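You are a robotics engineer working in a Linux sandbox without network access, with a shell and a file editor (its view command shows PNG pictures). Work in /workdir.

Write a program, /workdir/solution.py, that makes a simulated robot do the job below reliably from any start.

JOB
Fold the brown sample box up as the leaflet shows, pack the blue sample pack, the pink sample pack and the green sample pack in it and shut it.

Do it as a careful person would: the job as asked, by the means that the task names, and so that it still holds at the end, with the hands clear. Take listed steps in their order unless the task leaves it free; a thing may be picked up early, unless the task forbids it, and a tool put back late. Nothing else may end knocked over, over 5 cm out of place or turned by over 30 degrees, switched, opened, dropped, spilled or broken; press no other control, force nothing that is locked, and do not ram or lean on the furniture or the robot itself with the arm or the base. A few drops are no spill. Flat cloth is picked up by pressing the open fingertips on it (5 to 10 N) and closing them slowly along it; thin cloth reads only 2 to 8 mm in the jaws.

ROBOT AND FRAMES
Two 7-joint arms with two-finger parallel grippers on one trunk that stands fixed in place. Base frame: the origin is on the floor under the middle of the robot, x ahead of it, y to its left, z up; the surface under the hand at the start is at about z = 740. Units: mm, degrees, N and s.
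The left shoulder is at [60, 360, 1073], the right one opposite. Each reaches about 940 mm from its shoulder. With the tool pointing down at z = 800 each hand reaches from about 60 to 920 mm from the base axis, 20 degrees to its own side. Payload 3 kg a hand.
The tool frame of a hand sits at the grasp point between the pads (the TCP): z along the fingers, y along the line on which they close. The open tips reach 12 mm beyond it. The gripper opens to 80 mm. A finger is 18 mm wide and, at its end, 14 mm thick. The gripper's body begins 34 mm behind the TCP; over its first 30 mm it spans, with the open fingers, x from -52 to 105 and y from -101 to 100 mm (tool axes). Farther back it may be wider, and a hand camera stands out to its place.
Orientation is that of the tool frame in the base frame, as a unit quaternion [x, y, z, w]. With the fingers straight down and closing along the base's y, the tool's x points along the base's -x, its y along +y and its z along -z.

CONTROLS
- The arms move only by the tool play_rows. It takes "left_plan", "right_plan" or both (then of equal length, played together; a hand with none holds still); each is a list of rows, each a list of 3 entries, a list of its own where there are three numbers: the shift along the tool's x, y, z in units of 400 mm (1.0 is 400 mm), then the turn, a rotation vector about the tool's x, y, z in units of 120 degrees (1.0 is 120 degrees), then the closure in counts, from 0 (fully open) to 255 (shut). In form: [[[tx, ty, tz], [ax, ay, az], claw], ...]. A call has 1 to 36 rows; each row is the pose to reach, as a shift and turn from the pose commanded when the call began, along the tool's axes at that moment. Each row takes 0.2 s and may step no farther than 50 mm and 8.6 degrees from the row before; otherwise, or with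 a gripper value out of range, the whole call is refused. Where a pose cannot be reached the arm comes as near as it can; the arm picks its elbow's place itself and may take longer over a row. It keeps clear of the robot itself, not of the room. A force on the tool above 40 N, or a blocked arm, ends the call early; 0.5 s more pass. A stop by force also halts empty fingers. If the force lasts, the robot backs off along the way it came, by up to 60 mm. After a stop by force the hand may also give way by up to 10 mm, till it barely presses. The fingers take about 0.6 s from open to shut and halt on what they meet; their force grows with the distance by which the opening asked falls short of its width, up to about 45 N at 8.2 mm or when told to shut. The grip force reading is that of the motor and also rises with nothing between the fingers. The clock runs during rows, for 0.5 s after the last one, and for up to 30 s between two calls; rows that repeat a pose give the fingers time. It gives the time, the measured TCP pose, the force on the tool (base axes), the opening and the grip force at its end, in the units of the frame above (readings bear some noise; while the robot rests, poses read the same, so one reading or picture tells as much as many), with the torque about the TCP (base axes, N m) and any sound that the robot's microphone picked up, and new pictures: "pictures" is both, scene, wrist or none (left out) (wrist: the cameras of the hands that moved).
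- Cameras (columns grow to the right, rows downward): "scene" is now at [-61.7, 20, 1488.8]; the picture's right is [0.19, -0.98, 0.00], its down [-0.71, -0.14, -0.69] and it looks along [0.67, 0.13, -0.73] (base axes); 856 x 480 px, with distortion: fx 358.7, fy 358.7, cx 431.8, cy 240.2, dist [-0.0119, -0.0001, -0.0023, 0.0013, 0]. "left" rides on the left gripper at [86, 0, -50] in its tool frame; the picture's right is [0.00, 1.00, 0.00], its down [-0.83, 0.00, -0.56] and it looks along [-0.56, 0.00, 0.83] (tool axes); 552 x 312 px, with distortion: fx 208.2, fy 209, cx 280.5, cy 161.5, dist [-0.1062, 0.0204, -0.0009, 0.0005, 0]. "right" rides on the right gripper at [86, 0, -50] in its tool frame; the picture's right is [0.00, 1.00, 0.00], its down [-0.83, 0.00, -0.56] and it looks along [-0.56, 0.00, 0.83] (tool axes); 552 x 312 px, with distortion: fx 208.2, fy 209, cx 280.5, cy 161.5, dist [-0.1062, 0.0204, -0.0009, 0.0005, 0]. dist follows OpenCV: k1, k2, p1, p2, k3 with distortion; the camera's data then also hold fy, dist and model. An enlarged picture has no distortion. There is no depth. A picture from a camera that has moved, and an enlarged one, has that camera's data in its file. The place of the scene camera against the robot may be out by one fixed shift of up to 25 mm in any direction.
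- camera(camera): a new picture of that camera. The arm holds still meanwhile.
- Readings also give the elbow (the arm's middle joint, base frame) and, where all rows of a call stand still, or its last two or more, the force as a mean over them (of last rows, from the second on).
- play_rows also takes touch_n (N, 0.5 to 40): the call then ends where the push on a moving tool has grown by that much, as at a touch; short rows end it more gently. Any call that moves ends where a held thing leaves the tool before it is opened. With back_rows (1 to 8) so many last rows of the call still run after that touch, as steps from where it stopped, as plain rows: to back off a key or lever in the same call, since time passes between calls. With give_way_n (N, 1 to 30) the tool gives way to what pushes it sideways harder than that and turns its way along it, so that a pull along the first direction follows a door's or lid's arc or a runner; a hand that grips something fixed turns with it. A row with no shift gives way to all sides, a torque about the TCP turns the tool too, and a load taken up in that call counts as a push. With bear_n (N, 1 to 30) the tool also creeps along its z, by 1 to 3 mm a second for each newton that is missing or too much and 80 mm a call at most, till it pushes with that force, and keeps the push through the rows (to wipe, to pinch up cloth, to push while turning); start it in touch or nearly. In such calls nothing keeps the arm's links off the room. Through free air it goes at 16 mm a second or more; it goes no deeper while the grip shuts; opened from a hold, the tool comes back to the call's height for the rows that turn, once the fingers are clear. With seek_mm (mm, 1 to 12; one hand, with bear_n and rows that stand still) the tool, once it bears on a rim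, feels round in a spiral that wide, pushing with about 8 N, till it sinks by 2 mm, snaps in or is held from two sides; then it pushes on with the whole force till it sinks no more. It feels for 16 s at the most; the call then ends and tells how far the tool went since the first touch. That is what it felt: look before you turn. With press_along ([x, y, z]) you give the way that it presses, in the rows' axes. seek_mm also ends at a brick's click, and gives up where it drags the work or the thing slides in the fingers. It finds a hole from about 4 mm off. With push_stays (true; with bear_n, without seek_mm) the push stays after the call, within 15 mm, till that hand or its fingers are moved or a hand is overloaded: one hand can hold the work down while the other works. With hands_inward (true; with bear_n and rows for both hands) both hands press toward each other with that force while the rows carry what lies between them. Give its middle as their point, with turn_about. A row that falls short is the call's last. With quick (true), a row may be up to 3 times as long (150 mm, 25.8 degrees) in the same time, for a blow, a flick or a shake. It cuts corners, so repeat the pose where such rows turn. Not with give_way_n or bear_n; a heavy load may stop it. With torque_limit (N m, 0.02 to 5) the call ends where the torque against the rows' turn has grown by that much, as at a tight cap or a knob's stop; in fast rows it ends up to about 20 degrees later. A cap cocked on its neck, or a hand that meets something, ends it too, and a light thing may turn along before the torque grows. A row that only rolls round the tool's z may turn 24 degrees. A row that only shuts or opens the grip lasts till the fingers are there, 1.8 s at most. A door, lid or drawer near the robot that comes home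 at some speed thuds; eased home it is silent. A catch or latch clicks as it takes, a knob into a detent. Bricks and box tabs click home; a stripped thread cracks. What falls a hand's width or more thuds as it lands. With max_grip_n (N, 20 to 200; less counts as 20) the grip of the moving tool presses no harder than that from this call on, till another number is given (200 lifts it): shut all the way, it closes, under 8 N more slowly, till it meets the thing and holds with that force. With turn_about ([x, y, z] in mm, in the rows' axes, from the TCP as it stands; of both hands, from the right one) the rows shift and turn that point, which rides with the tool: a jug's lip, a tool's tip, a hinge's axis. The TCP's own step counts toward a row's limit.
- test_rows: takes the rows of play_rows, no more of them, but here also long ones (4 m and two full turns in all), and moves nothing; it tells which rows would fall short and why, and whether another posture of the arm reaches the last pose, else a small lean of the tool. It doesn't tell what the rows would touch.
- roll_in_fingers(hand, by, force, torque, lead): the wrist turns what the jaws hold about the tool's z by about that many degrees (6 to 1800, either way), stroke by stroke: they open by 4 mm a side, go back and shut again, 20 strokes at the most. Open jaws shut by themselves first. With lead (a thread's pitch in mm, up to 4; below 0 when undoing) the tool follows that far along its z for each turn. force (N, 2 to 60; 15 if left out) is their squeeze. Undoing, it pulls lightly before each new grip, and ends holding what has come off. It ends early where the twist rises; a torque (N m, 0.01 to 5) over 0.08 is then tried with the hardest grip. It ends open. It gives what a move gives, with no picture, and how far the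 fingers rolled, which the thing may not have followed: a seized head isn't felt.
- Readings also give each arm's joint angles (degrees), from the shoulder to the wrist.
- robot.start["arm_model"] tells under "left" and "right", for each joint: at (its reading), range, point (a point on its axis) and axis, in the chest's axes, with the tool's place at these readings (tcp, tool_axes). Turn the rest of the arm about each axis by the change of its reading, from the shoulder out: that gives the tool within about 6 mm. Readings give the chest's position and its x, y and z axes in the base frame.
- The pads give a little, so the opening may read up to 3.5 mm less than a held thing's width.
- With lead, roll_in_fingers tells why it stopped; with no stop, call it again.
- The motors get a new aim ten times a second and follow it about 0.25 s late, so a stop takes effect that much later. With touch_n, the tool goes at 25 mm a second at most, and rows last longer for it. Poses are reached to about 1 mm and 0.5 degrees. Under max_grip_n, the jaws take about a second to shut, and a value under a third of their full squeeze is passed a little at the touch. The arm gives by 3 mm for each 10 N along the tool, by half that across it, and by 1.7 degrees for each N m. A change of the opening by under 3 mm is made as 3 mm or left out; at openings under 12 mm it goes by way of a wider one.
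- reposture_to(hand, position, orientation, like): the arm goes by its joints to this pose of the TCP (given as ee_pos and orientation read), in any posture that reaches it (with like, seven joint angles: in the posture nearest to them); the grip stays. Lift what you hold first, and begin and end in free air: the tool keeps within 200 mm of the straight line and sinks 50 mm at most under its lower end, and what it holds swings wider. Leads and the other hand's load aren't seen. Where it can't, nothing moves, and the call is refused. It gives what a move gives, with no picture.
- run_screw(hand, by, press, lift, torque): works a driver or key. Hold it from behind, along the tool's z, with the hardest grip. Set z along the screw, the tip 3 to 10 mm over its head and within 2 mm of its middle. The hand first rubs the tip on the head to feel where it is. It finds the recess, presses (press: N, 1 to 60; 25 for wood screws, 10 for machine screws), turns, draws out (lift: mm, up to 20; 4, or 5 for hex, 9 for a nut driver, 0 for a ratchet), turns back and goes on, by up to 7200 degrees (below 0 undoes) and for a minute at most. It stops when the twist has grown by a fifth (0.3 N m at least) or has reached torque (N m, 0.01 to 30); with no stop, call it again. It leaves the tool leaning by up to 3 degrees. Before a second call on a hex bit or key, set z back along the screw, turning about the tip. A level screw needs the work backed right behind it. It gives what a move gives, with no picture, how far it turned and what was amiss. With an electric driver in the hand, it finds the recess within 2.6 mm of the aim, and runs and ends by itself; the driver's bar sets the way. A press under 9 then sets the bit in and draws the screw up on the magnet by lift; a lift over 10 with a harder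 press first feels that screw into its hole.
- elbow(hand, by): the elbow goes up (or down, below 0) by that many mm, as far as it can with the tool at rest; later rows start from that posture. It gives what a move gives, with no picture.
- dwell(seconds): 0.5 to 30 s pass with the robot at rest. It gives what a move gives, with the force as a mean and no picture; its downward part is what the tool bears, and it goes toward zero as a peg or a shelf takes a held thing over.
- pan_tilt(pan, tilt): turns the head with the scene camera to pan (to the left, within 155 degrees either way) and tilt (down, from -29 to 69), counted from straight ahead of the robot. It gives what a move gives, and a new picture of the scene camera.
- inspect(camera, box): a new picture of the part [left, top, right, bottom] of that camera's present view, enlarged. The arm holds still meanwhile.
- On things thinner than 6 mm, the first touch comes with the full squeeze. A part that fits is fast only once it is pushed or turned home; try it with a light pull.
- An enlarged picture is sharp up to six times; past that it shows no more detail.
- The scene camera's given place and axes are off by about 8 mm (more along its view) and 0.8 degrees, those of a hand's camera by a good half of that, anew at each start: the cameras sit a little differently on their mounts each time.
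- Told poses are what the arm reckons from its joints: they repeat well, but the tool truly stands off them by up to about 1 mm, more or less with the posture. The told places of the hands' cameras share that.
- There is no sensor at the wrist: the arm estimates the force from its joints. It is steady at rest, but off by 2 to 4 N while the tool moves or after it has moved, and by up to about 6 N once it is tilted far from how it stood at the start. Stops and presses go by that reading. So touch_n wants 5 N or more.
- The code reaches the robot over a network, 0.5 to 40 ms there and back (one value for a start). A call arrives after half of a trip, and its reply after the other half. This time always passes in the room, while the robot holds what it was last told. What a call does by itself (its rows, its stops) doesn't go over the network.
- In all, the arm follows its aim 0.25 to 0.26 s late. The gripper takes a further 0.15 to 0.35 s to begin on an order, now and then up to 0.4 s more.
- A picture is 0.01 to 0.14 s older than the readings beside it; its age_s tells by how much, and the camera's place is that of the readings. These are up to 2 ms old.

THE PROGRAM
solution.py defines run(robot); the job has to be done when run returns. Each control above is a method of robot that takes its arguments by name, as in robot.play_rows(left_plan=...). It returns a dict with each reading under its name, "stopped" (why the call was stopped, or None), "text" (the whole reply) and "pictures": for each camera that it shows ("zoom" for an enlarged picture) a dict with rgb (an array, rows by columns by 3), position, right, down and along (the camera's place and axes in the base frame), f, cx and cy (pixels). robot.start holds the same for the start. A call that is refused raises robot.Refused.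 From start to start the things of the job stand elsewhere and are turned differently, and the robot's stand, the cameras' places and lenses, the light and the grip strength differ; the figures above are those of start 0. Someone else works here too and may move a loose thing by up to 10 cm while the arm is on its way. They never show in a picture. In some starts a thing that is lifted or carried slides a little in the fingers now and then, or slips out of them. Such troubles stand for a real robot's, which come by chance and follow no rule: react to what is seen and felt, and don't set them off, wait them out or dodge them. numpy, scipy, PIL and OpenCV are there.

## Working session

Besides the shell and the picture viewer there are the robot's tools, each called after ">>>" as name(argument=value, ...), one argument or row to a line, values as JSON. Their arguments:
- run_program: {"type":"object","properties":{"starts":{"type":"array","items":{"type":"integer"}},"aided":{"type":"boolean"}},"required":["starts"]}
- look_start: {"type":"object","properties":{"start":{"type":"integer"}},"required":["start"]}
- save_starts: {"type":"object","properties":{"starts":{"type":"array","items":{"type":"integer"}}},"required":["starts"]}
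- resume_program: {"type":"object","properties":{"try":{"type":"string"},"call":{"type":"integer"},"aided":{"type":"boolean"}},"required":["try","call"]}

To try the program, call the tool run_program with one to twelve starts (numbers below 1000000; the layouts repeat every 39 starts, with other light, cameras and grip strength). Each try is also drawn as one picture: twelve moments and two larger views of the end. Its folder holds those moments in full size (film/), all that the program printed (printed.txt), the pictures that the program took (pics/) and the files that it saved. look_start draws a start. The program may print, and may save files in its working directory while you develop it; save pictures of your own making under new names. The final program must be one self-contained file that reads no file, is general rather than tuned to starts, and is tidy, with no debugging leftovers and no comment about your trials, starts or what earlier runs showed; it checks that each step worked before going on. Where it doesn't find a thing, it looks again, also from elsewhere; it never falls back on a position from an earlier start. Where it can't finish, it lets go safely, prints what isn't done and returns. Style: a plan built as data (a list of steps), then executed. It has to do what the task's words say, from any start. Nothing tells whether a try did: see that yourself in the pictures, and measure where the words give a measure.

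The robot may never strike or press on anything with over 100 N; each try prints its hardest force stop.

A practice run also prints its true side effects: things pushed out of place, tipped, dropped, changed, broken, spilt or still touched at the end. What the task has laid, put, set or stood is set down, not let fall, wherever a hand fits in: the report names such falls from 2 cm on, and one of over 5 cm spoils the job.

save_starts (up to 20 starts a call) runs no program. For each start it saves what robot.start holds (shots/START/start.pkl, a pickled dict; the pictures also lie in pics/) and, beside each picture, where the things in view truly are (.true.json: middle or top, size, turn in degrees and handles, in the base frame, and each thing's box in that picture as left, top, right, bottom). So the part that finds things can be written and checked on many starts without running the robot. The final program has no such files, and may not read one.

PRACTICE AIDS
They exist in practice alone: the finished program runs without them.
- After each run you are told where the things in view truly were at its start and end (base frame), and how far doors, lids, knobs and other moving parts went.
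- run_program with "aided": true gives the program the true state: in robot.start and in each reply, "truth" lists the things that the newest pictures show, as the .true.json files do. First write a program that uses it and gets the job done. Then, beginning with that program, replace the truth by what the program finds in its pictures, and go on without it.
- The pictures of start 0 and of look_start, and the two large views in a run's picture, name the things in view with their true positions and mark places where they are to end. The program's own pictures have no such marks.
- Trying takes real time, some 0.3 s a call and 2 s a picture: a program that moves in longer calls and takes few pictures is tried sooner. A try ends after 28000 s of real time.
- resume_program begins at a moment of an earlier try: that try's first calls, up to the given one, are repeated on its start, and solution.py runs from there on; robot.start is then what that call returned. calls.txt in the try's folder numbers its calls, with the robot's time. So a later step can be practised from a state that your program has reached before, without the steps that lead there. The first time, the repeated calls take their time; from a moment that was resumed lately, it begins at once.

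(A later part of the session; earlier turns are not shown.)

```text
truly, at the start (base frame, mm): brown sample box middle [701.0, -260.0, 741.0], turned -169.0 degrees; blue sample pack middle [624.0, 190.0, 749.0], turned 121.0 degrees; brown sample box inside top [701.0, -261.0, 743.0], turned -169.0 degrees; pink sample pack middle [729.0, 50.0, 749.0], turned -110.0 degrees; green sample pack middle [594.0, 48.0, 749.0], turned -13.0 degrees; brown sample box right side middle [587.0, -282.0, 741.0], turned to 0.0 degrees (shut 90.0, open 0.0); brown sample box right front ear middle [567.0, -176.0, 741.0], turned to -0.0 degrees (shut 90.0, open 0.0); brown sample box right back ear middle [608.0, -385.0, 741.0], turned to 0.0 degrees (shut 90.0, open 0.0); brown sample box front wall middle [680.0, -156.0, 741.0], turned to -0.0 degrees (shut 90.0, open 0.0); brown sample box back wall middle [721.0, -363.0, 741.0], turned to -0.0 degrees (shut 90.0, open 0.0); brown sample box wall top middle [675.0, -129.0, 741.0], turned to -0.0 degrees (shut 90.0, open 0.0); brown sample box inner wall middle [670.0, -103.0, 741.0], turned to 0.0 degrees (shut 90.0, open 0.0); brown sample box right lid wing middle [637.0, -485.0, 741.0], turned to 0.0 degrees (shut 90.0, open 0.0); brown sample box left side middle [814.0, -237.0, 741.0], turned to 0.0 degrees (shut 90.0, open 0.0); brown sample box lid middle [740.0, -462.0, 741.0], turned to 0.0 degrees (shut 90.0, open 0.0); brown sample box left front ear middle [793.0, -132.0, 741.0], turned to -0.0 degrees (shut 90.0, open 0.0)
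truly, at the end (base frame, mm): brown sample box middle [601.0, -43.0, 741.0], turned 180.0 degrees; blue sample pack middle [653.0, -47.0, 752.0], turned 90.0 degrees; pink sample pack middle [612.0, -50.0, 752.0], turned -90.0 degrees; green sample pack middle [558.0, -45.0, 752.0], turned -91.0 degrees; brown sample box back wall middle [600.0, -126.0, 766.0], turned to 87.5 degrees (shut 90.0, open 0.0)
truly, parts that move: brown sample box right side turns from 90 (shut) to 0 (open) degrees: 0 at the start, 0 to 136.9 on the way, 89.6 at the end; brown sample box right front ear turns from 90 (shut) to 0 (open) degrees: -0 at the start, -4.9 to 137.9 on the way, 89.6 at the end; brown sample box right back ear turns from 90 (shut) to 0 (open) degrees: 0 at the start, -4.9 to 168.2 on the way, 89.7 at the end; brown sample box front wall turns from 90 (shut) to 0 (open) degrees: -0 at the start, -1.4 to 90.8 on the way, 89.4 at the end; brown sample box back wall turns from 90 (shut) to 0 (open) degrees: -0 at the start, -1 to 90.5 on the way, 87.5 at the end; brown sample box wall top turns from 90 (shut) to 0 (open) degrees: -0 at the start, -0.4 to 87.7 on the way, 83.1 at the end; brown sample box inner wall turns from 90 (shut) to 0 (open) degrees: 0 at the start, 0 to 111.1 on the way, 96 at the end; brown sample box right lid wing turns from 90 (shut) to 0 (open) degrees: 0 at the start, -1 to 155.1 on the way, 89.1 at the end
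fold the front ears in: stopped in row 1 (right hand): the force on the tool passed its limit at 40 N (the readings are from after the stop); the commanded pose is now the measured one
fold the front ears in: stopped in row 1 (right hand): the force on the tool passed its limit at 40 N (the readings are from after the stop); the commanded pose is now the measured one

start 2012: the program ran to its end; ended at 807 s after 430 calls; force stops 1, the hardest at 40 N; side effects: none; picture: runs/105_start2012/film.png
truly, at the start (base frame, mm): brown sample box middle [606.0, -230.0, 741.0], turned 148.0 degrees; blue sample pack middle [509.0, 83.0, 749.0], turned 91.0 degrees; brown sample box inside top [605.0, -232.0, 743.0], turned 148.0 degrees; pink sample pack middle [620.0, 51.0, 749.0], turned -121.0 degrees; green sample pack middle [854.0, 30.0, 749.0], turned 40.0 degrees; brown sample box right lid wing middle [407.0, -354.0, 741.0], turned to 0.0 degrees (shut 90.0, open 0.0); brown sample box right back ear middle [453.0, -260.0, 741.0], turned to 0.0 degrees (shut 90.0, open 0.0); brown sample box lid middle [498.0, -406.0, 741.0], turned to -0.0 degrees (shut 90.0, open 0.0); brown sample box back wall middle [551.0, -320.0, 741.0], turned to -0.0 degrees (shut 90.0, open 0.0); brown sample box right side middle [508.0, -170.0, 741.0], turned to 0.0 degrees (shut 90.0, open 0.0); brown sample box lid flap middle [448.0, -488.0, 741.0], turned to 0.0 degrees (shut 90.0, open 0.0); brown sample box left lid wing middle [587.0, -464.0, 741.0], turned to 0.0 degrees (shut 90.0, open 0.0); brown sample box left back ear middle [650.0, -380.0, 741.0], turned to 0.0 degrees (shut 90.0, open 0.0); brown sample box right front ear middle [564.0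, -78.0, 741.0], turned to -0.0 degrees (shut 90.0, open 0.0); brown sample box left side middle [705.0, -291.0, 741.0], turned to 0.0 degrees (shut 90.0, open 0.0); brown sample box front wall middle [662.0, -140.0, 741.0], turned to -0.0 degrees (shut 90.0, open 0.0)
truly, at the end (base frame, mm): brown sample box middle [575.0, -41.0, 741.0], turned 179.0 degrees; blue sample pack middle [625.0, -44.0, 752.0], turned 89.0 degrees; pink sample pack middle [584.0, -44.0, 752.0], turned -91.0 degrees; green sample pack middle [535.0, -42.0, 752.0], turned 88.0 degrees; brown sample box right back ear middle [510.0, -118.0, 766.0], turned to 89.6 degrees (shut 90.0, open 0.0); brown sample box back wall middle [575.0, -123.0, 766.0], turned to 87.6 degrees (shut 90.0, open 0.0); brown sample box left back ear middle [639.0, -120.0, 766.0], turned to 89.6 degrees (shut 90.0, open 0.0)
truly, parts that move: brown sample box right lid wing turns from 90 (shut) to 0 (open) degrees: 0 at the start, 0 to 158.2 on the way, 91 at the end; brown sample box right back ear turns from 90 (shut) to 0 (open) degrees: 0 at the start, -4.7 to 165.4 on the way, 89.6 at the end; brown sample box lid turns from 90 (shut) to 0 (open) degrees: -0 at the start, -0.9 to 94.9 on the way, 94.9 at the end; brown sample box back wall turns from 90 (shut) to 0 (open) degrees: -0 at the start, -1 to 90.5 on the way, 87.6 at the end; brown sample box right side turns from 90 (shut) to 0 (open) degrees: 0 at the start, 0 to 136.8 on the way, 89.7 at the end; brown sample box lid flap turns from 90 (shut) to 0 (open) degrees: 0 at the start, 0 to 103.9 on the way, 84.8 at the end; brown sample box left lid wing turns from 90 (shut) to 0 (open) degrees: 0 at the start, 0 to 158.9 on the way, 91.3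 at the end; brown sample box left back ear turns from 90 (shut) to 0 (open) degrees: 0 at the start, -6.7 to 167.2 on the way, 89.6 at the end
fold the near side up: stopped in row 2 (right hand): the force on the tool passed its limit at 40 N (the readings are from after the stop); the commanded pose is now the measured one
fold the near side up: the fingertip has slipped off the edge

start 2017: the program ran to its end; ended at 744 s after 389 calls; force stops 0; side effects: none; picture: runs/105_start2017/film.png
truly, at the start (base frame, mm): brown sample box middle [566.0, -166.0, 741.0], turned -166.0 degrees; blue sample pack middle [501.0, 170.0, 749.0], turned 135.0 degrees; brown sample box inside top [566.0, -168.0, 743.0], turned -166.0 degrees; pink sample pack middle [638.0, 117.0, 749.0], turned -80.0 degrees; green sample pack middle [730.0, 196.0, 749.0], turned -128.0 degrees; brown sample box right side middle [454.0, -194.0, 741.0], turned to 0.0 degrees (shut 90.0, open 0.0); brown sample box back wall middle [591.0, -269.0, 741.0], turned to -0.0 degrees (shut 90.0, open 0.0); brown sample box right back ear middle [479.0, -296.0, 741.0], turned to 0.0 degrees (shut 90.0, open 0.0); brown sample box front wall middle [541.0, -63.0, 741.0], turned to -0.0 degrees (shut 90.0, open 0.0); brown sample box right front ear middle [428.0, -90.0, 741.0], turned to -0.0 degrees (shut 90.0, open 0.0); brown sample box left side middle [678.0, -138.0, 741.0], turned to 0.0 degrees (shut 90.0, open 0.0); brown sample box wall top middle [534.0, -37.0, 741.0], turned to -0.0 degrees (shut 90.0, open 0.0); brown sample box left back ear middle [703.0, -241.0, 741.0], turned to 0.0 degrees (shut 90.0, open 0.0); brown sample box inner wall middle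 [528.0, -11.0, 741.0], turned to 0.0 degrees (shut 90.0, open 0.0); brown sample box lid middle [616.0, -366.0, 741.0], turned to 0.0 degrees (shut 90.0, open 0.0); brown sample box right lid wing middle [514.0, -395.0, 741.0], turned to 0.0 degrees (shut 90.0, open 0.0)
truly, at the end (base frame, mm): brown sample box middle [515.0, -43.0, 741.0], turned 179.0 degrees; blue sample pack middle [565.0, -48.0, 752.0], turned 89.0 degrees; brown sample box inside top [515.0, -45.0, 743.0], turned 179.0 degrees; pink sample pack middle [524.0, -48.0, 752.0], turned -91.0 degrees; green sample pack middle [475.0, -46.0, 752.0], turned -91.0 degrees; brown sample box back wall middle [514.0, -126.0, 766.0], turned to 87.5 degrees (shut 90.0, open 0.0); brown sample box right back ear middle [449.0, -121.0, 766.0], turned to 89.7 degrees (shut 90.0, open 0.0); brown sample box left back ear middle [579.0, -122.0, 766.0], turned to 89.7 degrees (shut 90.0, open 0.0); leaflet middle [874.0, -334.0, 873.0], turned -109.0 degrees
truly, parts that move: brown sample box right side turns from 90 (shut) to 0 (open) degrees: 0 at the start, 0 to 136.6 on the way, 89.6 at the end; brown sample box back wall turns from 90 (shut) to 0 (open) degrees: -0 at the start, -0.4 to 90.5 on the way, 87.5 at the end; brown sample box right back ear turns from 90 (shut) to 0 (open) degrees: 0 at the start, -4.3 to 164.1 on the way, 89.7 at the end; brown sample box front wall turns from 90 (shut) to 0 (open) degrees: -0 at the start, -0.5 to 90.7 on the way, 89.5 at the end; brown sample box right front ear turns from 90 (shut) to 0 (open) degrees: -0 at the start, -4.4 to 137 on the way, 89.6 at the end; brown sample box left side turns from 90 (shut) to 0 (open) degrees: 0 at the start, 0 to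 138.2 on the way, 89.6 at the end; brown sample box wall top turns from 90 (shut) to 0 (open) degrees: -0 at the start, -0.4 to 87.7 on the way, 82.3 at the end; brown sample box left back ear turns from 90 (shut) to 0 (open) degrees: 0 at the start, -7.6 to 164.4 on the way, 89.7 at the end

start 2021: the program ran to its end; ended at 821 s after 439 calls; force stops 0; side effects: none; picture: runs/105_start2021/film.png
truly, at the start (base frame, mm): brown sample box middle [687.0, -308.0, 741.0], turned -170.0 degrees; blue sample pack middle [595.0, 185.0, 749.0], turned -2.0 degrees; brown sample box inside top [687.0, -310.0, 743.0], turned -170.0 degrees; pink sample pack middle [618.0, 44.0, 749.0], turned -87.0 degrees; green sample pack middle [790.0, 69.0, 749.0], turned 60.0 degrees; brown sample box right side middle [573.0, -327.0, 741.0], turned to 0.0 degrees (shut 90.0, open 0.0); brown sample box right front ear middle [555.0, -221.0, 741.0], turned to -0.0 degrees (shut 90.0, open 0.0); brown sample box right back ear middle [590.0, -431.0, 741.0], turned to 0.0 degrees (shut 90.0, open 0.0); brown sample box front wall middle [669.0, -204.0, 741.0], turned to -0.0 degrees (shut 90.0, open 0.0); brown sample box wall top middle [664.0, -177.0, 741.0], turned to -0.0 degrees (shut 90.0, open 0.0); brown sample box inner wall middle [660.0, -150.0, 741.0], turned to 0.0 degrees (shut 90.0, open 0.0); brown sample box back wall middle [704.0, -413.0, 741.0], turned to -0.0 degrees (shut 90.0, open 0.0); brown sample box right lid wing middle [617.0, -532.0, 741.0], turned to 0.0 degrees (shut 90.0, open 0.0); brown sample box left side middle [801.0, -289.0, 741.0], turned to 0.0 degrees (shut 90.0, open 0.0); brown sample box left front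 ear middle [783.0, -183.0, 741.0], turned to -0.0 degrees (shut 90.0, open 0.0); brown sample box lid middle [721.0, -512.0, 741.0], turned to 0.0 degrees (shut 90.0, open 0.0)
truly, at the end (base frame, mm): brown sample box middle [577.0, -38.0, 741.0], turned 180.0 degrees; blue sample pack middle [628.0, -41.0, 752.0], turned 88.0 degrees; pink sample pack middle [587.0, -44.0, 752.0], turned -92.0 degrees; green sample pack middle [537.0, -40.0, 752.0], turned 89.0 degrees; brown sample box right back ear middle [512.0, -116.0, 766.0], turned to 89.6 degrees (shut 90.0, open 0.0); brown sample box back wall middle [576.0, -121.0, 766.0], turned to 87.6 degrees (shut 90.0, open 0.0)
truly, parts that move: brown sample box right side turns from 90 (shut) to 0 (open) degrees: 0 at the start, 0 to 136.4 on the way, 89.6 at the end; brown sample box right front ear turns from 90 (shut) to 0 (open) degrees: -0 at the start, -3.9 to 136.6 on the way, 89.6 at the end; brown sample box right back ear turns from 90 (shut) to 0 (open) degrees: 0 at the start, -3.8 to 161.6 on the way, 89.6 at the end; brown sample box front wall turns from 90 (shut) to 0 (open) degrees: -0 at the start, -0.2 to 90.9 on the way, 89.4 at the end; brown sample box wall top turns from 90 (shut) to 0 (open) degrees: -0 at the start, -0.4 to 87.9 on the way, 83 at the end; brown sample box inner wall turns from 90 (shut) to 0 (open) degrees: 0 at the start, -0.1 to 113.3 on the way, 96.1 at the end; brown sample box back wall turns from 90 (shut) to 0 (open) degrees: -0 at the start, -0.5 to 90.5 on the way, 87.6 at the end; brown sample box right lid wing turns from 90 (shut) to 0 (open) degrees: 0 at the start, -0.1 to 157.9 on the way, 91 at the end
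clear the packs off the work place: the blue pack is not in the fingers

start 2026: the program ran to its end; ended at 781 s after 414 calls; force stops 0; side effects: none; picture: runs/105_start2026/film.png
truly, at the start (base frame, mm): brown sample box middle [585.0, -271.0, 741.0], turned -174.0 degrees; blue sample pack middle [468.0, 84.0, 749.0], turned 72.0 degrees; brown sample box inside top [586.0, -273.0, 743.0], turned -174.0 degrees; pink sample pack middle [653.0, 58.0, 749.0], turned -16.0 degrees; green sample pack middle [793.0, 86.0, 749.0], turned -42.0 degrees; brown sample box back wall middle [597.0, -376.0, 741.0], turned to -0.0 degrees (shut 90.0, open 0.0); brown sample box right back ear middle [482.0, -389.0, 741.0], turned to 0.0 degrees (shut 90.0, open 0.0); brown sample box right side middle [471.0, -284.0, 741.0], turned to 0.0 degrees (shut 90.0, open 0.0); brown sample box lid middle [608.0, -476.0, 741.0], turned to 0.0 degrees (shut 90.0, open 0.0); brown sample box left back ear middle [712.0, -363.0, 741.0], turned to 0.0 degrees (shut 90.0, open 0.0); brown sample box left side middle [700.0, -259.0, 741.0], turned to 0.0 degrees (shut 90.0, open 0.0); brown sample box right lid wing middle [504.0, -491.0, 741.0], turned to 0.0 degrees (shut 90.0, open 0.0); brown sample box front wall middle [574.0, -166.0, 741.0], turned to -0.0 degrees (shut 90.0, open 0.0); brown sample box right front ear middle [459.0, -177.0, 741.0], turned to -0.0 degrees (shut 90.0, open 0.0); brown sample box wall top middle [571.0, -139.0, 741.0], turned to -0.0 degrees (shut 90.0, open 0.0); brown sample box left lid wing middle [713.0, -468.0, 741.0], turned to 0.0 degrees (shut 90.0, open 0.0)
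truly, at the end (base frame, mm): brown sample box middle [506.0, -39.0, 741.0], turned 179.0 degrees; blue sample pack middle [558.0, -40.0, 752.0], turned 88.0 degrees; pink sample pack middle [518.0, -41.0, 752.0], turned -92.0 degrees; green sample pack middle [464.0, -40.0, 752.0], turned -92.0 degrees; brown sample box back wall middle [505.0, -121.0, 766.0], turned to 88.3 degrees (shut 90.0, open 0.0); brown sample box left back ear middle [569.0, -118.0, 766.0], turned to 89.5 degrees (shut 90.0, open 0.0)
truly, parts that move: brown sample box back wall turns from 90 (shut) to 0 (open) degrees: -0 at the start, -1 to 90.5 on the way, 88.3 at the end; brown sample box right back ear turns from 90 (shut) to 0 (open) degrees: 0 at the start, -5.2 to 167.8 on the way, 89.5 at the end; brown sample box right side turns from 90 (shut) to 0 (open) degrees: 0 at the start, 0 to 137 on the way, 89.6 at the end; brown sample box lid turns from 90 (shut) to 0 (open) degrees: 0 at the start, -1.1 to 94.1 on the way, 94.1 at the end; brown sample box left back ear turns from 90 (shut) to 0 (open) degrees: 0 at the start, -7.4 to 162.4 on the way, 89.5 at the end; brown sample box left side turns from 90 (shut) to 0 (open) degrees: 0 at the start, 0 to 138.1 on the way, 89.6 at the end; brown sample box right lid wing turns from 90 (shut) to 0 (open) degrees: 0 at the start, -0.9 to 158.3 on the way, 91.3 at the end; brown sample box front wall turns from 90 (shut) to 0 (open) degrees: -0 at the start, -0.3 to 90.7 on the way, 89.5 at the end

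start 2027: the program ran to its end; ended at 804 s after 427 calls; force stops 1, the hardest at 40 N; side effects: none; picture: runs/105_start2027/film.png
truly, at the start (base frame, mm): brown sample box middle [649.0, -147.0, 741.0], turned 142.0 degrees; blue sample pack middle [651.0, 158.0, 749.0], turned -18.0 degrees; brown sample box inside top [648.0, -148.0, 743.0], turned 142.0 degrees; pink sample pack middle [842.0, 186.0, 749.0], turned -109.0 degrees; green sample pack middle [541.0, 123.0, 749.0], turned -85.0 degrees; brown sample box right back ear middle [493.0, -158.0, 741.0], turned to 0.0 degrees (shut 90.0, open 0.0); brown sample box right side middle [558.0, -76.0, 741.0], turned to 0.0 degrees (shut 90.0, open 0.0); brown sample box right lid wing middle [436.0, -246.0, 741.0], turned to 0.0 degrees (shut 90.0, open 0.0); brown sample box back wall middle [583.0, -230.0, 741.0], turned to -0.0 degrees (shut 90.0, open 0.0); brown sample box lid middle [521.0, -309.0, 741.0], turned to -0.0 degrees (shut 90.0, open 0.0); brown sample box right front ear middle [624.0, 9.0, 741.0], turned to -0.0 degrees (shut 90.0, open 0.0); brown sample box left back ear middle [674.0, -301.0, 741.0], turned to 0.0 degrees (shut 90.0, open 0.0); brown sample box front wall middle [714.0, -64.0, 741.0], turned to -0.0 degrees (shut 90.0, open 0.0); brown sample box lid flap middle [462.0, -385.0, 741.0], turned to 0.0 degrees (shut 90.0, open 0.0); brown sample box left lid wing middle [602.0, -377.0, 741.0], turned to 0.0 degrees (shut 90.0, open 0.0); brown sample box left side middle [739.0, -219.0, 741.0], turned to 0.0 degrees (shut 90.0, open 0.0)
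truly, at the end (base frame, mm): brown sample box middle [607.0, -38.0, 741.0], turned 179.0 degrees; blue sample pack middle [658.0, -43.0, 752.0], turned -92.0 degrees; pink sample pack middle [617.0, -43.0, 752.0], turned -92.0 degrees; green sample pack middle [567.0, -41.0, 752.0], turned -92.0 degrees; brown sample box right back ear middle [541.0, -115.0, 766.0], turned to 89.7 degrees (shut 90.0, open 0.0); brown sample box back wall middle [606.0, -121.0, 766.0], turned to 87.6 degrees (shut 90.0, open 0.0)
truly, parts that move: brown sample box right back ear turns from 90 (shut) to 0 (open) degrees: 0 at the start, -4.8 to 164.4 on the way, 89.7 at the end; brown sample box right side turns from 90 (shut) to 0 (open) degrees: 0 at the start, 0 to 136.9 on the way, 89.6 at the end; brown sample box right lid wing turns from 90 (shut) to 0 (open) degrees: 0 at the start, -1.5 to 159.2 on the way, 91.6 at the end; brown sample box back wall turns from 90 (shut) to 0 (open) degrees: -0 at the start, -0.8 to 90.5 on the way, 87.6 at the end; brown sample box lid turns from 90 (shut) to 0 (open) degrees: -0 at the start, -1.1 to 94.9 on the way, 94.9 at the end; brown sample box right front ear turns from 90 (shut) to 0 (open) degrees: -0 at the start, -4.8 to 137.4 on the way, 89.6 at the end; brown sample box left back ear turns from 90 (shut) to 0 (open) degrees: 0 at the start, -6.1 to 164.9 on the way, 89.6 at the end; brown sample box front wall turns from 90 (shut) to 0 (open) degrees: -0 at the start, -0.6 to 90.8 on the way, 89.4 at the end
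fold the near side up: stopped in row 2 (right hand): the force on the tool passed its limit at 40 N (the readings are from after the stop); the commanded pose is now the measured one

start 2029: the program ran to its end; ended at 791 s after 420 calls; force stops 0; side effects: blue sample pack was let fall 4 cm into its place; picture: runs/105_start2029/film.png
truly, at the start (base frame, mm): brown sample box middle [727.0, -223.0, 741.0], turned 174.0 degrees; blue sample pack middle [622.0, 192.0, 749.0], turned -117.0 degrees; brown sample box inside top [726.0, -225.0, 743.0], turned 174.0 degrees; pink sample pack middle [755.0, 189.0, 749.0], turned 67.0 degrees; green sample pack middle [857.0, 241.0, 749.0], turned 100.0 degrees; brown sample box right side middle [612.0, -210.0, 741.0], turned to 0.0 degrees (shut 90.0, open 0.0); brown sample box right back ear middle [600.0, -315.0, 741.0], turned to 0.0 degrees (shut 90.0, open 0.0); brown sample box right front ear middle [623.0, -104.0, 741.0], turned to -0.0 degrees (shut 90.0, open 0.0); brown sample box back wall middle [715.0, -328.0, 741.0], turned to -0.0 degrees (shut 90.0, open 0.0); brown sample box front wall middle [738.0, -118.0, 741.0], turned to -0.0 degrees (shut 90.0, open 0.0); brown sample box wall top middle [741.0, -91.0, 741.0], turned to -0.0 degrees (shut 90.0, open 0.0); brown sample box inner wall middle [744.0, -64.0, 741.0], turned to 0.0 degrees (shut 90.0, open 0.0); brown sample box left side middle [842.0, -235.0, 741.0], turned to 0.0 degrees (shut 90.0, open 0.0); brown sample box right lid wing middle [599.0, -420.0, 741.0], turned to 0.0 degrees (shut 90.0, open 0.0); brown sample box lid middle [704.0, -428.0, 741.0], turned to 0.0 degrees (shut 90.0, open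 0.0); brown sample box left back ear middle [830.0, -340.0, 741.0], turned to 0.0 degrees (shut 90.0, open 0.0)
truly, at the end (base frame, mm): brown sample box middle [648.0, -39.0, 741.0], turned -180.0 degrees; blue sample pack middle [698.0, -45.0, 752.0], turned -90.0 degrees; pink sample pack middle [657.0, -44.0, 752.0], turned 90.0 degrees; green sample pack middle [606.0, -42.0, 752.0], turned 91.0 degrees; brown sample box right back ear middle [583.0, -118.0, 766.0], turned to 89.7 degrees (shut 90.0, open 0.0); brown sample box back wall middle [648.0, -122.0, 766.0], turned to 87.6 degrees (shut 90.0, open 0.0)
truly, parts that move: brown sample box right side turns from 90 (shut) to 0 (open) degrees: 0 at the start, 0 to 136.5 on the way, 89.7 at the end; brown sample box right back ear turns from 90 (shut) to 0 (open) degrees: 0 at the start, -4 to 166.7 on the way, 89.7 at the end; brown sample box right front ear turns from 90 (shut) to 0 (open) degrees: -0 at the start, -4.1 to 136.9 on the way, 89.6 at the end; brown sample box back wall turns from 90 (shut) to 0 (open) degrees: -0 at the start, -0.3 to 90.5 on the way, 87.6 at the end; brown sample box front wall turns from 90 (shut) to 0 (open) degrees: -0 at the start, -0.9 to 90.8 on the way, 89.4 at the end; brown sample box wall top turns from 90 (shut) to 0 (open) degrees: -0 at the start, -0.3 to 87.8 on the way, 82.4 at the end; brown sample box inner wall turns from 90 (shut) to 0 (open) degrees: 0 at the start, 0 to 111.1 on the way, 96.7 at the end; brown sample box left side turns from 90 (shut) to 0 (open) degrees: 0 at the start, 0 to 136.9 on the way, 89.7 at the end
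pack the blue pack: the blue pack is not in the fingers
pack the pink pack: the pink pack is not in the fingers

start 2030: the program ran to its end; ended at 718 s after 373 calls; force stops 0; side effects: none; picture: runs/105_start2030/film.png
truly, at the start (base frame, mm): brown sample box middle [622.0, -62.0, 741.0], turned 176.0 degrees; blue sample pack middle [504.0, 286.0, 749.0], turned -129.0 degrees; brown sample box inside top [622.0, -63.0, 743.0], turned 176.0 degrees; pink sample pack middle [654.0, 262.0, 749.0], turned -16.0 degrees; green sample pack middle [781.0, 136.0, 749.0], turned -33.0 degrees; brown sample box right back ear middle [499.0, -158.0, 741.0], turned to 0.0 degrees (shut 90.0, open 0.0); brown sample box right side middle [506.0, -53.0, 741.0], turned to 0.0 degrees (shut 90.0, open 0.0); brown sample box back wall middle [614.0, -167.0, 741.0], turned to -0.0 degrees (shut 90.0, open 0.0); brown sample box right lid wing middle [500.0, -262.0, 741.0], turned to 0.0 degrees (shut 90.0, open 0.0); brown sample box lid middle [606.0, -267.0, 741.0], turned to 0.0 degrees (shut 90.0, open 0.0); brown sample box right front ear middle [515.0, 54.0, 741.0], turned to -0.0 degrees (shut 90.0, open 0.0); brown sample box front wall middle [630.0, 44.0, 741.0], turned to -0.0 degrees (shut 90.0, open 0.0); brown sample box left back ear middle [729.0, -175.0, 741.0], turned to 0.0 degrees (shut 90.0, open 0.0); brown sample box left side middle [737.0, -71.0, 741.0], turned to 0.0 degrees (shut 90.0, open 0.0); brown sample box wall top middle [632.0, 71.0, 741.0], turned to -0.0 degrees (shut 90.0, open 0.0); brown sample box inner wall middle [634.0, 98.0, 741.0], turned to 0.0 degrees (shut 90.0, open 0.0)
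truly, at the end (base frame, mm): brown sample box middle [557.0, -37.0, 741.0], turned -180.0 degrees; blue sample pack middle [607.0, -42.0, 752.0], turned -90.0 degrees; pink sample pack middle [566.0, -41.0, 752.0], turned -90.0 degrees; green sample pack middle [518.0, -41.0, 752.0], turned -90.0 degrees; brown sample box right back ear middle [492.0, -116.0, 766.0], turned to 89.4 degrees (shut 90.0, open 0.0); brown sample box back wall middle [557.0, -119.0, 766.0], turned to 88.0 degrees (shut 90.0, open 0.0); brown sample box left back ear middle [622.0, -115.0, 766.0], turned to 89.4 degrees (shut 90.0, open 0.0)
truly, parts that move: brown sample box right back ear turns from 90 (shut) to 0 (open) degrees: 0 at the start, -5.7 to 162.5 on the way, 89.4 at the end; brown sample box right side turns from 90 (shut) to 0 (open) degrees: 0 at the start, 0 to 137.3 on the way, 89.6 at the end; brown sample box back wall turns from 90 (shut) to 0 (open) degrees: -0 at the start, -0.5 to 90.5 on the way, 88 at the end; brown sample box right lid wing turns from 90 (shut) to 0 (open) degrees: 0 at the start, -1.5 to 157.6 on the way, 90.9 at the end; brown sample box lid turns from 90 (shut) to 0 (open) degrees: 0 at the start, -1.1 to 94.4 on the way, 94.4 at the end; brown sample box right front ear turns from 90 (shut) to 0 (open) degrees: -0 at the start, -5.7 to 136.5 on the way, 89.6 at the end; brown sample box front wall turns from 90 (shut) to 0 (open) degrees: -0 at the start, -0.7 to 90.8 on the way, 89.5 at the end; brown sample box left back ear turns from 90 (shut) to 0 (open) degrees: 0 at the start, -8.1 to 167.3 on the way, 89.4 at the end

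start 2034: the program ran to its end; ended at 806 s after 434 calls; force stops 1, the hardest at 40 N; side effects: none; picture: runs/105_start2034/film.png
truly, at the start (base frame, mm): brown sample box middle [572.0, -347.0, 741.0], turned -144.0 degrees; blue sample pack middle [552.0, -69.0, 749.0], turned 87.0 degrees; brown sample box inside top [573.0, -348.0, 743.0], turned -144.0 degrees; pink sample pack middle [788.0, 49.0, 749.0], turned 177.0 degrees; green sample pack middle [659.0, -92.0, 749.0], turned 168.0 degrees; brown sample box right front ear middle [416.0, -328.0, 741.0], turned to -0.0 degrees (shut 90.0, open 0.0); brown sample box right side middle [479.0, -415.0, 741.0], turned to 0.0 degrees (shut 90.0, open 0.0); brown sample box front wall middle [510.0, -261.0, 741.0], turned to -0.0 degrees (shut 90.0, open 0.0); brown sample box wall top middle [494.0, -239.0, 741.0], turned to -0.0 degrees (shut 90.0, open 0.0); brown sample box inner wall middle [478.0, -217.0, 741.0], turned to 0.0 degrees (shut 90.0, open 0.0); brown sample box right back ear middle [540.0, -500.0, 741.0], turned to 0.0 degrees (shut 90.0, open 0.0); brown sample box left front ear middle [603.0, -192.0, 741.0], turned to -0.0 degrees (shut 90.0, open 0.0); brown sample box back wall middle [634.0, -432.0, 741.0], turned to -0.0 degrees (shut 90.0, open 0.0); brown sample box left side middle [666.0, -279.0, 741.0], turned to 0.0 degrees (shut 90.0, open 0.0)
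truly, at the end (base frame, mm): brown sample box middle [524.0, -54.0, 741.0], turned 178.0 degrees; blue sample pack middle [574.0, -61.0, 752.0], turned 88.0 degrees; pink sample pack middle [533.0, -61.0, 752.0], turned -92.0 degrees; green sample pack middle [482.0, -58.0, 752.0], turned 88.0 degrees; brown sample box back wall middle [521.0, -136.0, 766.0], turned to 87.6 degrees (shut 90.0, open 0.0); brown sample box right back ear middle [457.0, -130.0, 766.0], turned to 89.8 degrees (shut 90.0, open 0.0); brown sample box left back ear middle [586.0, -134.0, 766.0], turned to 89.5 degrees (shut 90.0, open 0.0)
truly, parts that move: brown sample box right front ear turns from 90 (shut) to 0 (open) degrees: -0 at the start, -6.6 to 138.5 on the way, 89.6 at the end; brown sample box right side turns from 90 (shut) to 0 (open) degrees: 0 at the start, 0 to 137.7 on the way, 89.6 at the end; brown sample box front wall turns from 90 (shut) to 0 (open) degrees: -0 at the start, -2.1 to 90.8 on the way, 89.5 at the end; brown sample box wall top turns from 90 (shut) to 0 (open) degrees: -0 at the start, -0.5 to 87.6 on the way, 81.7 at the end; brown sample box inner wall turns from 90 (shut) to 0 (open) degrees: 0 at the start, 0 to 114.4 on the way, 97.4 at the end; brown sample box right back ear turns from 90 (shut) to 0 (open) degrees: 0 at the start, -6.6 to 169.8 on the way, 89.8 at the end; brown sample box left front ear turns from 90 (shut) to 0 (open) degrees: -0 at the start, -7.7 to 137 on the way, 89.6 at the end; brown sample box back wall turns from 90 (shut) to 0 (open) degrees: -0 at the start, -1.5 to 90.5 on the way, 87.6 at the end
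clear the packs off the work place: the green pack is not in the fingers
fold the back ears in: stopped in row 1 (left hand): the force on the tool passed its limit at 40 N (the readings are from after the stop); the commanded pose is now the measured one
```

```bash
cd /workdir && ./S 105; sed -n '/pack the blue pack/,/make room/p' runs/105_start2029/log.txt | cut -c1-200
```

```text
== 105_start2007 edge 438 left 452 station 570 -40 box(587,-94,199)   b(-57,-322,9,3) p(-233,-73,9,76) g(-295,-248,9,-84) err(-0.8,-0.9,0.1)
   27 t43 fold the near side up TROUBLE stopped in row 2 (left hand): the force on the tool passed its limit at 40 N (the readings are from af
   46 t70 fold the near side up #2 <- box(590,-93,199)  err(-0.8,-0.9,0.3)
   114 t208 fold the back ears in TROUBLE stopped in row 5 (left hand): the force on the tool passed its limit at 40 N (the readings are from af
   132 t237 fold the back ears in #2 <- box(578,-30,176) NS78 FS67 NFE80 FFE79 FBE70 err(-0.8,-0.6,-0.1) FS+12 FBE-7
   199 t365 press the back ears in #2 <- box(581,-33,176) NBE88 FBE83 FW89 WT88 IW91 err(-1.2,0.2,-0.3)
   last: 397 t743 shut the lid  box(570,-37,180) FW89 WT83 IW96 NW89 FW92 F85 BW88 L95  b(-51,2,12,-90) p(-11,4,12,-90) g(41,2,12,89) err(0.8,-0.9,-0.9) L+4 end 416
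== 105_start2010 edge 486 left 300 station 570 -45 box(701,-260,191)   b(-10,-456,9,-70) p(-87,-299,9,59) g(46,-323,9,-24) err(-0.5,0.0,0.3)
   43 t66 clear the packs off the work place #2 <- box(701,-260,191)  err(-0.5,0.0,0.3)  b(-43,-483,9,79) p(-87,-299,9,59) g(46,-323,9,-24)
   61 t90 clear the packs off the work place #3 <- box(701,-260,191)  err(-0.5,0.0,0.3)  b(-43,-483,9,79) p(-87,-299,9,59) g(29,-508,9,79)
   78 t113 NEED# bring the blank within reach <- box(701,-260,191)  err(-0.5,-0.4,0.3)
   135 t222 fold the front ears in TROUBLE stopped in row 1 (right hand): the force on the tool passed its limit at 40 N (the readings are from a
   149 t244 fold the front ears in #2 <- box(568,-45,180) NS78 FS79 err(-1.2,-0.5,-0.1)
   149 t244 fold the front ears in #2 <- box(568 TROUBLE stopped in row 1 (right hand): the force on the tool passed its limit at 40 N (the readings are from a
   163 t265 fold the front ears in #3 <- box(567,-45,180) NS78 FS79 err(-1.8,-0.5,0.4)
   last: 431 t793 shut the lid  box(601,-43,180) FW89 WT83 IW96 NW89 FW91 F85 BW88 L95  b(-52,4,12,-90) p(-11,7,12,-90) g(43,2,12,89) err(-1.9,-0.2,0.0) L-5 end 451
== 105_start2012 edge 438 left 352 station 570 -40 box(606,-230,148)   b(248,-214,9,-57) p(137,-246,9,-89) g(-73,-352,9,72) err(2.1,0.5,0.7)
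   44 t67 clear the packs off the work place #2 <- box(606,-230,148)  err(1.8,-0.2,0.7)  b(347,-323,9,-58) p(137,-246,9,-89) g(-73,-352,9,72)
   62 t91 fold the near side up TROUBLE stopped in row 2 (right hand): the force on the tool passed its limit at 40 N (the readings are from a
   79 t116 fold the near side up #2 <- box(609,-233,148)  err(1.4,1.2,0.7)
   79 t116 fold the near side up #2 <- box(609,- TROUBLE the fingertip has slipped off the edge
   98 t146 fold the near side up #3 <- box(609,-235,148) NS26 err(1.6,0.5,0.7)
   last: 411 t767 shut the lid  box(575,-41,179) FW89 WT84 IW96 NW91 FW91 F85 BW88 L95  b(-50,2,12,-90) p(-9,3,12,-90) g(40,2,12,89) err(1.9,0.2,0.2) L-4 end 430
== 105_start2014 edge 438 left 352 station 570 -40 box(572,-233,179)   b(73,-347,9,-61) p(-216,-256,9,80) g(-97,-302,9,-55) err(1.2,-0.1,0.1)
   44 t66 clear the packs off the work place #2 <- box(572,-233,179)  err(1.2,-0.1,0.1)  b(97,-461,9,-89) p(-216,-256,9,80) g(-97,-302,9,-55)
   last: 389 t735 shut the lid  box(577,-36,180) FW89 WT83 IW96 NW90 FW91 F85 BW88 L95  b(-49,-2,12,89) p(-8,-1,12,89) g(40,-2,12,-90) err(1.8,-0.8,0.1) F-15 end 408
== 105_start2017 edge 390 left 352 station 511 -40 box(566,-166,194)   b(-18,-342,9,-59) p(-138,-257,9,86) g(-247,-312,9,38) err(1.0,-0.5,0.1)
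   44 t67 clear the packs off the work place #2 <- box(566,-166,194)  err(1.0,-0.5,0.1)  b(-44,-407,9,76) p(-138,-257,9,86) g(-247,-312,9,38)
   last: 370 t705 shut the lid  box(515,-43,179) FW90 WT82 IW97 NW90 FW91 F85 BW88 L95  b(-50,4,12,-90) p(-9,5,12,-90) g(40,4,12,-90) err(1.1,-0.6,0.1) F-10 end 389
== 105_start2021 edge 442 left 348 station 570 -40 box(687,-308,190)   b(5,-501,9,-12) p(7,-359,9,83) g(-167,-353,9,50) err(2.2,-0.4,-0.4)
   25 t38 clear the packs off the work place TROUBLE the blue pack is not in the fingers
   40 t59 clear the packs off the work place #2 <- box(687,-308,190)  err(2.2,-0.4,-0.4)  b(-4,-546,9,74) p(7,-359,9,83) g(-167,-353,9,50)
   58 t84 clear the packs off the work place #3 <- box(687,-308,190)  err(2.2,-0.4,-0.4)  b(-4,-546,9,74) p(72,-568,9,80) g(-167,-353,9,50)
   87 t127 NEED# bring the blank within reach <- box(687,-308,190)  err(2.2,0.0,-0.4)
   96 t144 NEED# bring the blank within reach #2 <- box(674,-264,190)  err(3.1,0.8,0.5)
   last: 420 t781 shut the lid  box(577,-38,180) FW89 WT83 IW96 NW91 FW92 F85 BW88 L95  b(-51,3,12,88) p(-10,6,12,88) g(40,2,12,89) err(3.5,-0.2,-0.9) F-9 end 439
== 105_start2026 edge 390 left 400 station 471 -40 box(585,-271,186)   b(79,-365,9,66) p(-102,-320,9,-22) g(-244,-333,9,-48) err(0.9,0.5,0.6)
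   43 t64 clear the packs off the work place #2 <- box(585,-271,186)  err(0.9,0.5,0.6)  b(66,-521,9,84) p(-102,-320,9,-22) g(-244,-333,9,-48)
   last: 395 t742 shut the lid  box(506,-39,179) FW90 WT82 IW98 NW91 FW92 F86 BW88 L94  b(-52,0,12,89) p(-12,2,12,89) g(42,2,12,89) err(0.8,0.0,-0.4) F-8 end 414
== 105_start2027 edge 490 left 400 station 570 -40 box(649,-147,142)   b(186,-242,9,20) p(53,-381,9,-71) g(251,-146,9,-47) err(0.2,0.5,-0.3)
   44 t67 clear the packs off the work place #2 <- box(649,-147,142)  err(0.2,0.5,-0.3)  b(186,-242,9,20) p(53,-381,9,-71) g(314,-241,9,-52)
   62 t90 fold the near side up TROUBLE stopped in row 2 (right hand): the force on the tool passed its limit at 40 N (the readings are from a
   78 t114 fold the near side up #2 <- box(649,-149,141)  err(0.6,1.0,0.3)
   last: 408 t762 shut the lid  box(607,-38,179) FW89 WT83 IW96 NW92 FW92 F85 BW88 L95  b(-51,4,12,89) p(-10,5,12,89) g(40,4,12,89) err(2.0,-0.6,-0.5) L-5 end 427
== 105_start2029 edge 534 left 400 station 614 -40 box(727,-223,174)   b(148,-402,9,69) p(15,-413,9,73) g(-81,-475,9,-74) err(-0.4,-2.1,-0.2)
   299 t595 pack the blue pack TROUBLE the blue pack is not in the fingers
   315 t617 pack the pink pack TROUBLE the pink pack is not in the fingers
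   336 t644 pack the pink pack #2 <- box(649,-41,180) NBE87 FBE87 FW89 WT83 IW96 NW90 FW93 F53 BW32 err(-0.9,-1.5,-0.2)  b(-35,5,12,-90) p(-108,-238,9,82) g(-208,-282,9,-80)
   last: 400 t749 shut the lid  box(648,-39,180) FW89 WT82 IW97 NW90 FW92 F85 BW88 L95  b(-50,6,12,-90) p(-9,5,12,-90) g(42,3,12,-89) err(-0.2,-2.1,-0.1) F-4 L-5 end 420
== 105_start2030 edge 442 left 500 station 522 -40 box(622,-62,176)   b(142,-339,9,55) p(-9,-325,9,-12) g(-145,-209,9,-29) err(1.4,-0.2,-0.2)
   last: 355 t679 shut the lid  box(557,-37,180) FW90 WT82 IW98 NW91 FW92 F85 BW88 L94  b(-50,5,12,-90) p(-9,4,12,-90) g(39,4,12,-90) err(2.5,-1.2,0.1) F-10 end 373
== 105_start2032 edge 438 left 500 station 570 -40 box(626,-77,152)   b(192,-172,9,-79) p(-0,-257,9,-68) g(47,-429,9,85) err(0.0,-2.2,0.1)
   44 t67 clear the packs off the work place #2 <- box(626,-77,152)  err(0.4,-1.5,0.1)  b(223,-243,9,-62) p(-0,-257,9,-68) g(47,-429,9,85)
   last: 385 t723 shut the lid  box(570,-37,180) FW90 WT84 IW96 NW89 FW91 F85 BW88 L94  b(-51,1,12,-89) p(-10,3,12,-89) g(41,0,12,-90) err(0.4,-1.9,-0.3) L-4 end 404
== 105_start2034 edge 390 left 296 station 531 -49 box(572,-347,216)   b(-147,-237,9,51) p(-408,-193,9,-39) g(-220,-155,9,-48) err(-1.8,-0.6,0.2)
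   43 t64 clear the packs off the work place #2 <- box(572,-347,216)  err(-1.8,-0.6,0.2)  b(-365,-432,9,54) p(-408,-193,9,-39) g(-220,-155,9,-48)
   43 t64 clear the packs off the work place #2  TROUBLE the green pack is not in the fingers
   59 t86 clear the packs off the work place #3 <- box(572,-347,216)  err(-1.8,-0.6,0.2)  b(-365,-432,9,54) p(-408,-193,9,-39) g(-292,-461,9,61)
   145 t250 fold the back ears in TROUBLE stopped in row 1 (left hand): the force on the tool passed its limit at 40 N (the readings are from af
   160 t271 fold the back ears in #2 <- box(527,-49,180) NS79 FS80 NFE80 FFE79 err(-3.9,-0.5,0.2)
   last: 415 t766 shut the lid  box(524,-54,178) FW90 WT82 IW97 NW90 FW92 F85 BW88 L95  b(-50,5,12,-90) p(-9,7,12,-90) g(42,5,12,-90) err(-2.8,-1.8,-0.1) F-9 end 434
299 t595 pack the blue pack 
      300 L[26.8 -280.1 89.3] f[-1.3 0.6 -0.8] w59.6 g0 box(649,-39,180) NS89 FS89 NFE90 FFE90 NBE87 FBE87 FW89 WT83 IW96 NW90 FW93 F53 BW32
      302 L[28.3 -280.3 64.7] f[-0.3 -0.1 0.0] w59.6 g0 box(649,-39,180) NS89 FS89 NFE90 FFE90 NBE87 FBE87 FW89 WT83 IW96 NW90 FW93 F53 BW32
      304 L[28.3 -278.9 37.2] f[-0.1 1.3 0.5] w62.6 g0 box(649,-39,180) NS89 FS89 NFE90 FFE90 NBE87 FBE87 FW89 WT83 IW96 NW90 FW93 F53 BW32
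      305 L[27.9 -278.9 19.3] f[-1.0 -0.2 0.2] w62.6 g0 box(649,-39,180) NS89 FS89 NFE90 FFE90 NBE87 FBE87 FW89 WT83 IW96 NW90 FW93 F53 BW32
      306 L[27.9 -278.8 19.4] f[-0.8 -0.0 0.3] w39.8 g21 box(649,-39,180) NS89 FS89 NFE90 FFE90 NBE87 FBE87 FW89 WT83 IW96 NW90 FW93 F53 BW32
   ! 307 stopped in row 17 (left hand): the held thing left the tool; the comma 
      307 L[-36.1 4.2 80.6] f[-1.7 -0.4 -1.5] w0.0 g16 box(649,-39,180) NS89 FS89 NFE90 FFE90 NBE87 FBE87 FW89 WT83 IW96 NW90 FW93 F53 BW32
   ! 308 stopped in row 1 (left hand): the held thing left the tool; the comman 
      308 L[-36.1 4.2 80.5] f[-1.8 -0.4 -1.4] w0.0 g16 box(649,-39,180) NS89 FS89 NFE90 FFE90 NBE87 FBE87 FW89 WT83 IW96 NW90 FW93 F53 BW32
      309 L[-36.1 4.2 80.5] f[-1.8 -0.3 -1.5] w0.0 g16 box(649,-39,180) NS89 FS89 NFE90 FFE90 NBE87 FBE87 FW89 WT83 IW96 NW90 FW93 F53 BW32
   TROUBLE the blue pack is not in the fingers
      310 L[-35.5 3.3 140.0] f[-2.5 -0.5 -0.5] w0.0 g16 box(649,-39,180) NS89 FS89 NFE90 FFE90 NBE87 FBE87 FW89 WT83 IW96 NW90 FW93 F53 BW32
      311 L[184.2 -540.0 190.8] f[-1.2 -0.2 0.2] w0.0 g17 box(649,-39,180) NS89 FS89 NFE90 FFE90 NBE87 FBE87 FW89 WT83 IW96 NW90 FW93 F53 BW32
    ok box(649,-39,180) NS89 FS89 NFE90 FFE90 NBE87 FBE87 FW89 WT83 IW96 NW90 FW93 F53 BW32  b(-36,6,12,-90) p(-106,-228,9,67) g(-208,-280,9,-80) err(-0.1,-2.1,-0.4) 
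315 t617 pack the pink pack 
      316 L[-105.4 -231.0 90.1] f[-0.4 1.5 -2.5] w60.0 g0 box(649,-39,180) NS89 FS89 NFE90 FFE90 NBE87 FBE87 FW89 WT83 IW96 NW90 FW93 F53 BW32
      318 L[-104.0 -228.8 65.2] f[-0.3 0.8 -2.2] w60.0 g0 box(649,-39,180) NS89 FS89 NFE90 FFE90 NBE87 FBE87 FW89 WT83 IW96 NW90 FW93 F53 BW32
      320 L[-113.6 -252.0 89.5] f[-0.3 0.2 -2.3] w60.0 g0 box(649,-39,180) NS89 FS89 NFE90 FFE90 NBE87 FBE87 FW89 WT83 IW96 NW90 FW93 F53 BW32
      322 L[-127.6 -288.4 89.4] f[-0.9 1.2 -2.5] w60.0 g0 box(649,-39,180) NS89 FS89 NFE90 FFE90 NBE87 FBE87 FW89 WT83 IW96 NW90 FW93 F53 BW32
      324 L[-126.2 -287.0 64.4] f[-0.8 -0.5 -1.2] w60.0 g0 box(649,-39,180) NS89 FS89 NFE90 FFE90 NBE87 FBE87 FW89 WT83 IW96 NW90 FW93 F53 BW32
      326 L[-127.7 -285.8 37.5] f[0.6 1.1 -2.6] w63.0 g0 box(649,-39,180) NS89 FS89 NFE90 FFE90 NBE87 FBE87 FW89 WT83 IW96 NW90 FW93 F53 BW32
      327 L[-127.4 -285.8 19.1] f[-0.5 -0.0 -0.9] w63.0 g0 box(649,-39,180) NS89 FS89 NFE90 FFE90 NBE87 FBE87 FW89 WT83 IW96 NW90 FW93 F53 BW32
      328 L[-127.4 -285.8 19.1] f[-0.7 -0.1 -0.8] w39.8 g21 box(649,-39,180) NS89 FS89 NFE90 FFE90 NBE87 FBE87 FW89 WT83 IW96 NW90 FW93 F53 BW32
   ! 329 stopped in row 6 (left hand): the held thing left the tool; the comman 
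      329 L[-80.7 -197.8 45.4] f[-1.8 0.2 -2.0] w0.0 g16 box(649,-39,180) NS89 FS89 NFE90 FFE90 NBE87 FBE87 FW89 WT83 IW96 NW90 FW93 F53 BW32
      330 L[26.1 4.0 80.4] f[-1.8 0.1 -0.9] w0.0 g17 box(649,-41,180) NS89 FS89 NFE90 FFE90 NBE87 FBE87 FW89 WT83 IW96 NW90 FW93 F53 BW32
   TROUBLE the pink pack is not in the fingers
      331 L[26.1 3.7 140.5] f[-1.1 0.1 -1.9] w0.0 g17 box(649,-41,180) NS89 FS89 NFE90 FFE90 NBE87 FBE87 FW89 WT83 IW96 NW90 FW93 F53 BW32
      332 L[183.6 -540.0 189.0] f[-0.0 0.8 -3.1] w0.0 g16 box(649,-41,180) NS89 FS89 NFE90 FFE90 NBE87 FBE87 FW89 WT83 IW96 NW90 FW93 F53 BW32
336 t644 pack the pink pack #2 <- box(649,-41,180) NS89 FS89 NFE90 FFE90 NBE87 FBE87 FW89 WT83 IW96 NW90 FW93 F53 BW32 err(-0.9,-1.5,-0.2)  b(-35,5,12,-90) p(-108,-238,9,82) g(-208,-282,9,-80)
      337 L[-109.2 -241.4 89.4] f[-0.2 0.2 -0.1] w59.8 g0 box(649,-41,180) NS89 FS89 NFE90 FFE90 NBE87 FBE87 FW89 WT83 IW96 NW90 FW93 F53 BW32
      339 L[-108.2 -238.8 64.6] f[-0.8 0.9 -0.5] w59.8 g0 box(649,-41,180) NS89 FS89 NFE90 FFE90 NBE87 FBE87 FW89 WT83 IW96 NW90 FW93 F53 BW32
      341 L[-108.2 -238.8 37.7] f[-1.3 0.3 0.0] w62.8 g0 box(649,-41,180) NS89 FS89 NFE90 FFE90 NBE87 FBE87 FW89 WT83 IW96 NW90 FW93 F53 BW32
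      342 L[-107.8 -238.7 19.6] f[-1.2 0.1 -0.7] w62.8 g0 box(649,-41,180) NS89 FS89 NFE90 FFE90 NBE87 FBE87 FW89 WT83 IW96 NW90 FW93 F53 BW32
      343 L[-107.7 -238.7 19.6] f[-1.4 -0.0 -0.8] w39.8 g21 box(649,-41,180) NS89 FS89 NFE90 FFE90 NBE87 FBE87 FW89 WT83 IW96 NW90 FW93 F53 BW32
      344 L[26.2 3.9 80.0] f[-1.2 0.1 -2.5] w39.8 g21 box(649,-41,180) NS89 FS89 NFE90 FFE90 NBE87 FBE87 FW89 WT83 IW96 NW90 FW93 F53 BW32
      346 L[26.1 4.9 80.1] f[-0.4 0.1 -2.7] w39.8 g21 box(649,-41,180) NS89 FS89 NFE90 FFE90 NBE87 FBE87 FW89 WT83 IW96 NW90 FW93 F53 BW32
      347 L[25.5 4.6 22.7] f[-0.9 0.6 0.9] w39.8 g21 box(649,-41,180) NS89 FS89 NFE90 FFE90 NBE87 FBE87 FW89 WT83 IW96 NW90 FW93 F53 BW32
      348 L[25.8 5.0 22.6] f[-0.8 0.4 -0.1] w44.9 g0 box(649,-41,180) NS89 FS89 NFE90 FFE90 NBE87 FBE87 FW89 WT83 IW96 NW90 FW93 F53 BW32
      349 L[26.4 4.8 47.7] f[-0.8 -0.8 -1.9] w44.9 g0 box(649,-41,180) NS89 FS89 NFE90 FFE90 NBE87 FBE87 FW89 WT83 IW96 NW90 FW93 F53 BW32
      350 L[25.9 4.4 92.5] f[-1.3 2.3 -0.9] w44.9 g0 box(649,-41,180) NS89 FS89 NFE90 FFE90 NBE87 FBE87 FW89 WT83 IW96 NW90 FW93 F53 BW32
      351 L[180.4 -541.8 190.0] f[-0.3 1.6 -0.9] w44.9 g0 box(649,-41,180) NS89 FS89 NFE90 FFE90 NBE87 FBE87 FW89 WT83 IW96 NW90 FW93 F53 BW32
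    ok box(649,-41,180) NS89 FS89 NFE90 FFE90 NBE87 FBE87 FW89 WT83 IW96 NW90 FW93 F53 BW32  b(-35,5,12,-90) p(28,5,12,-90) g(-208,-282,9,-80) err(-0.5,-1.1,-0.1) 
354 t670 make room for the green pack 
```

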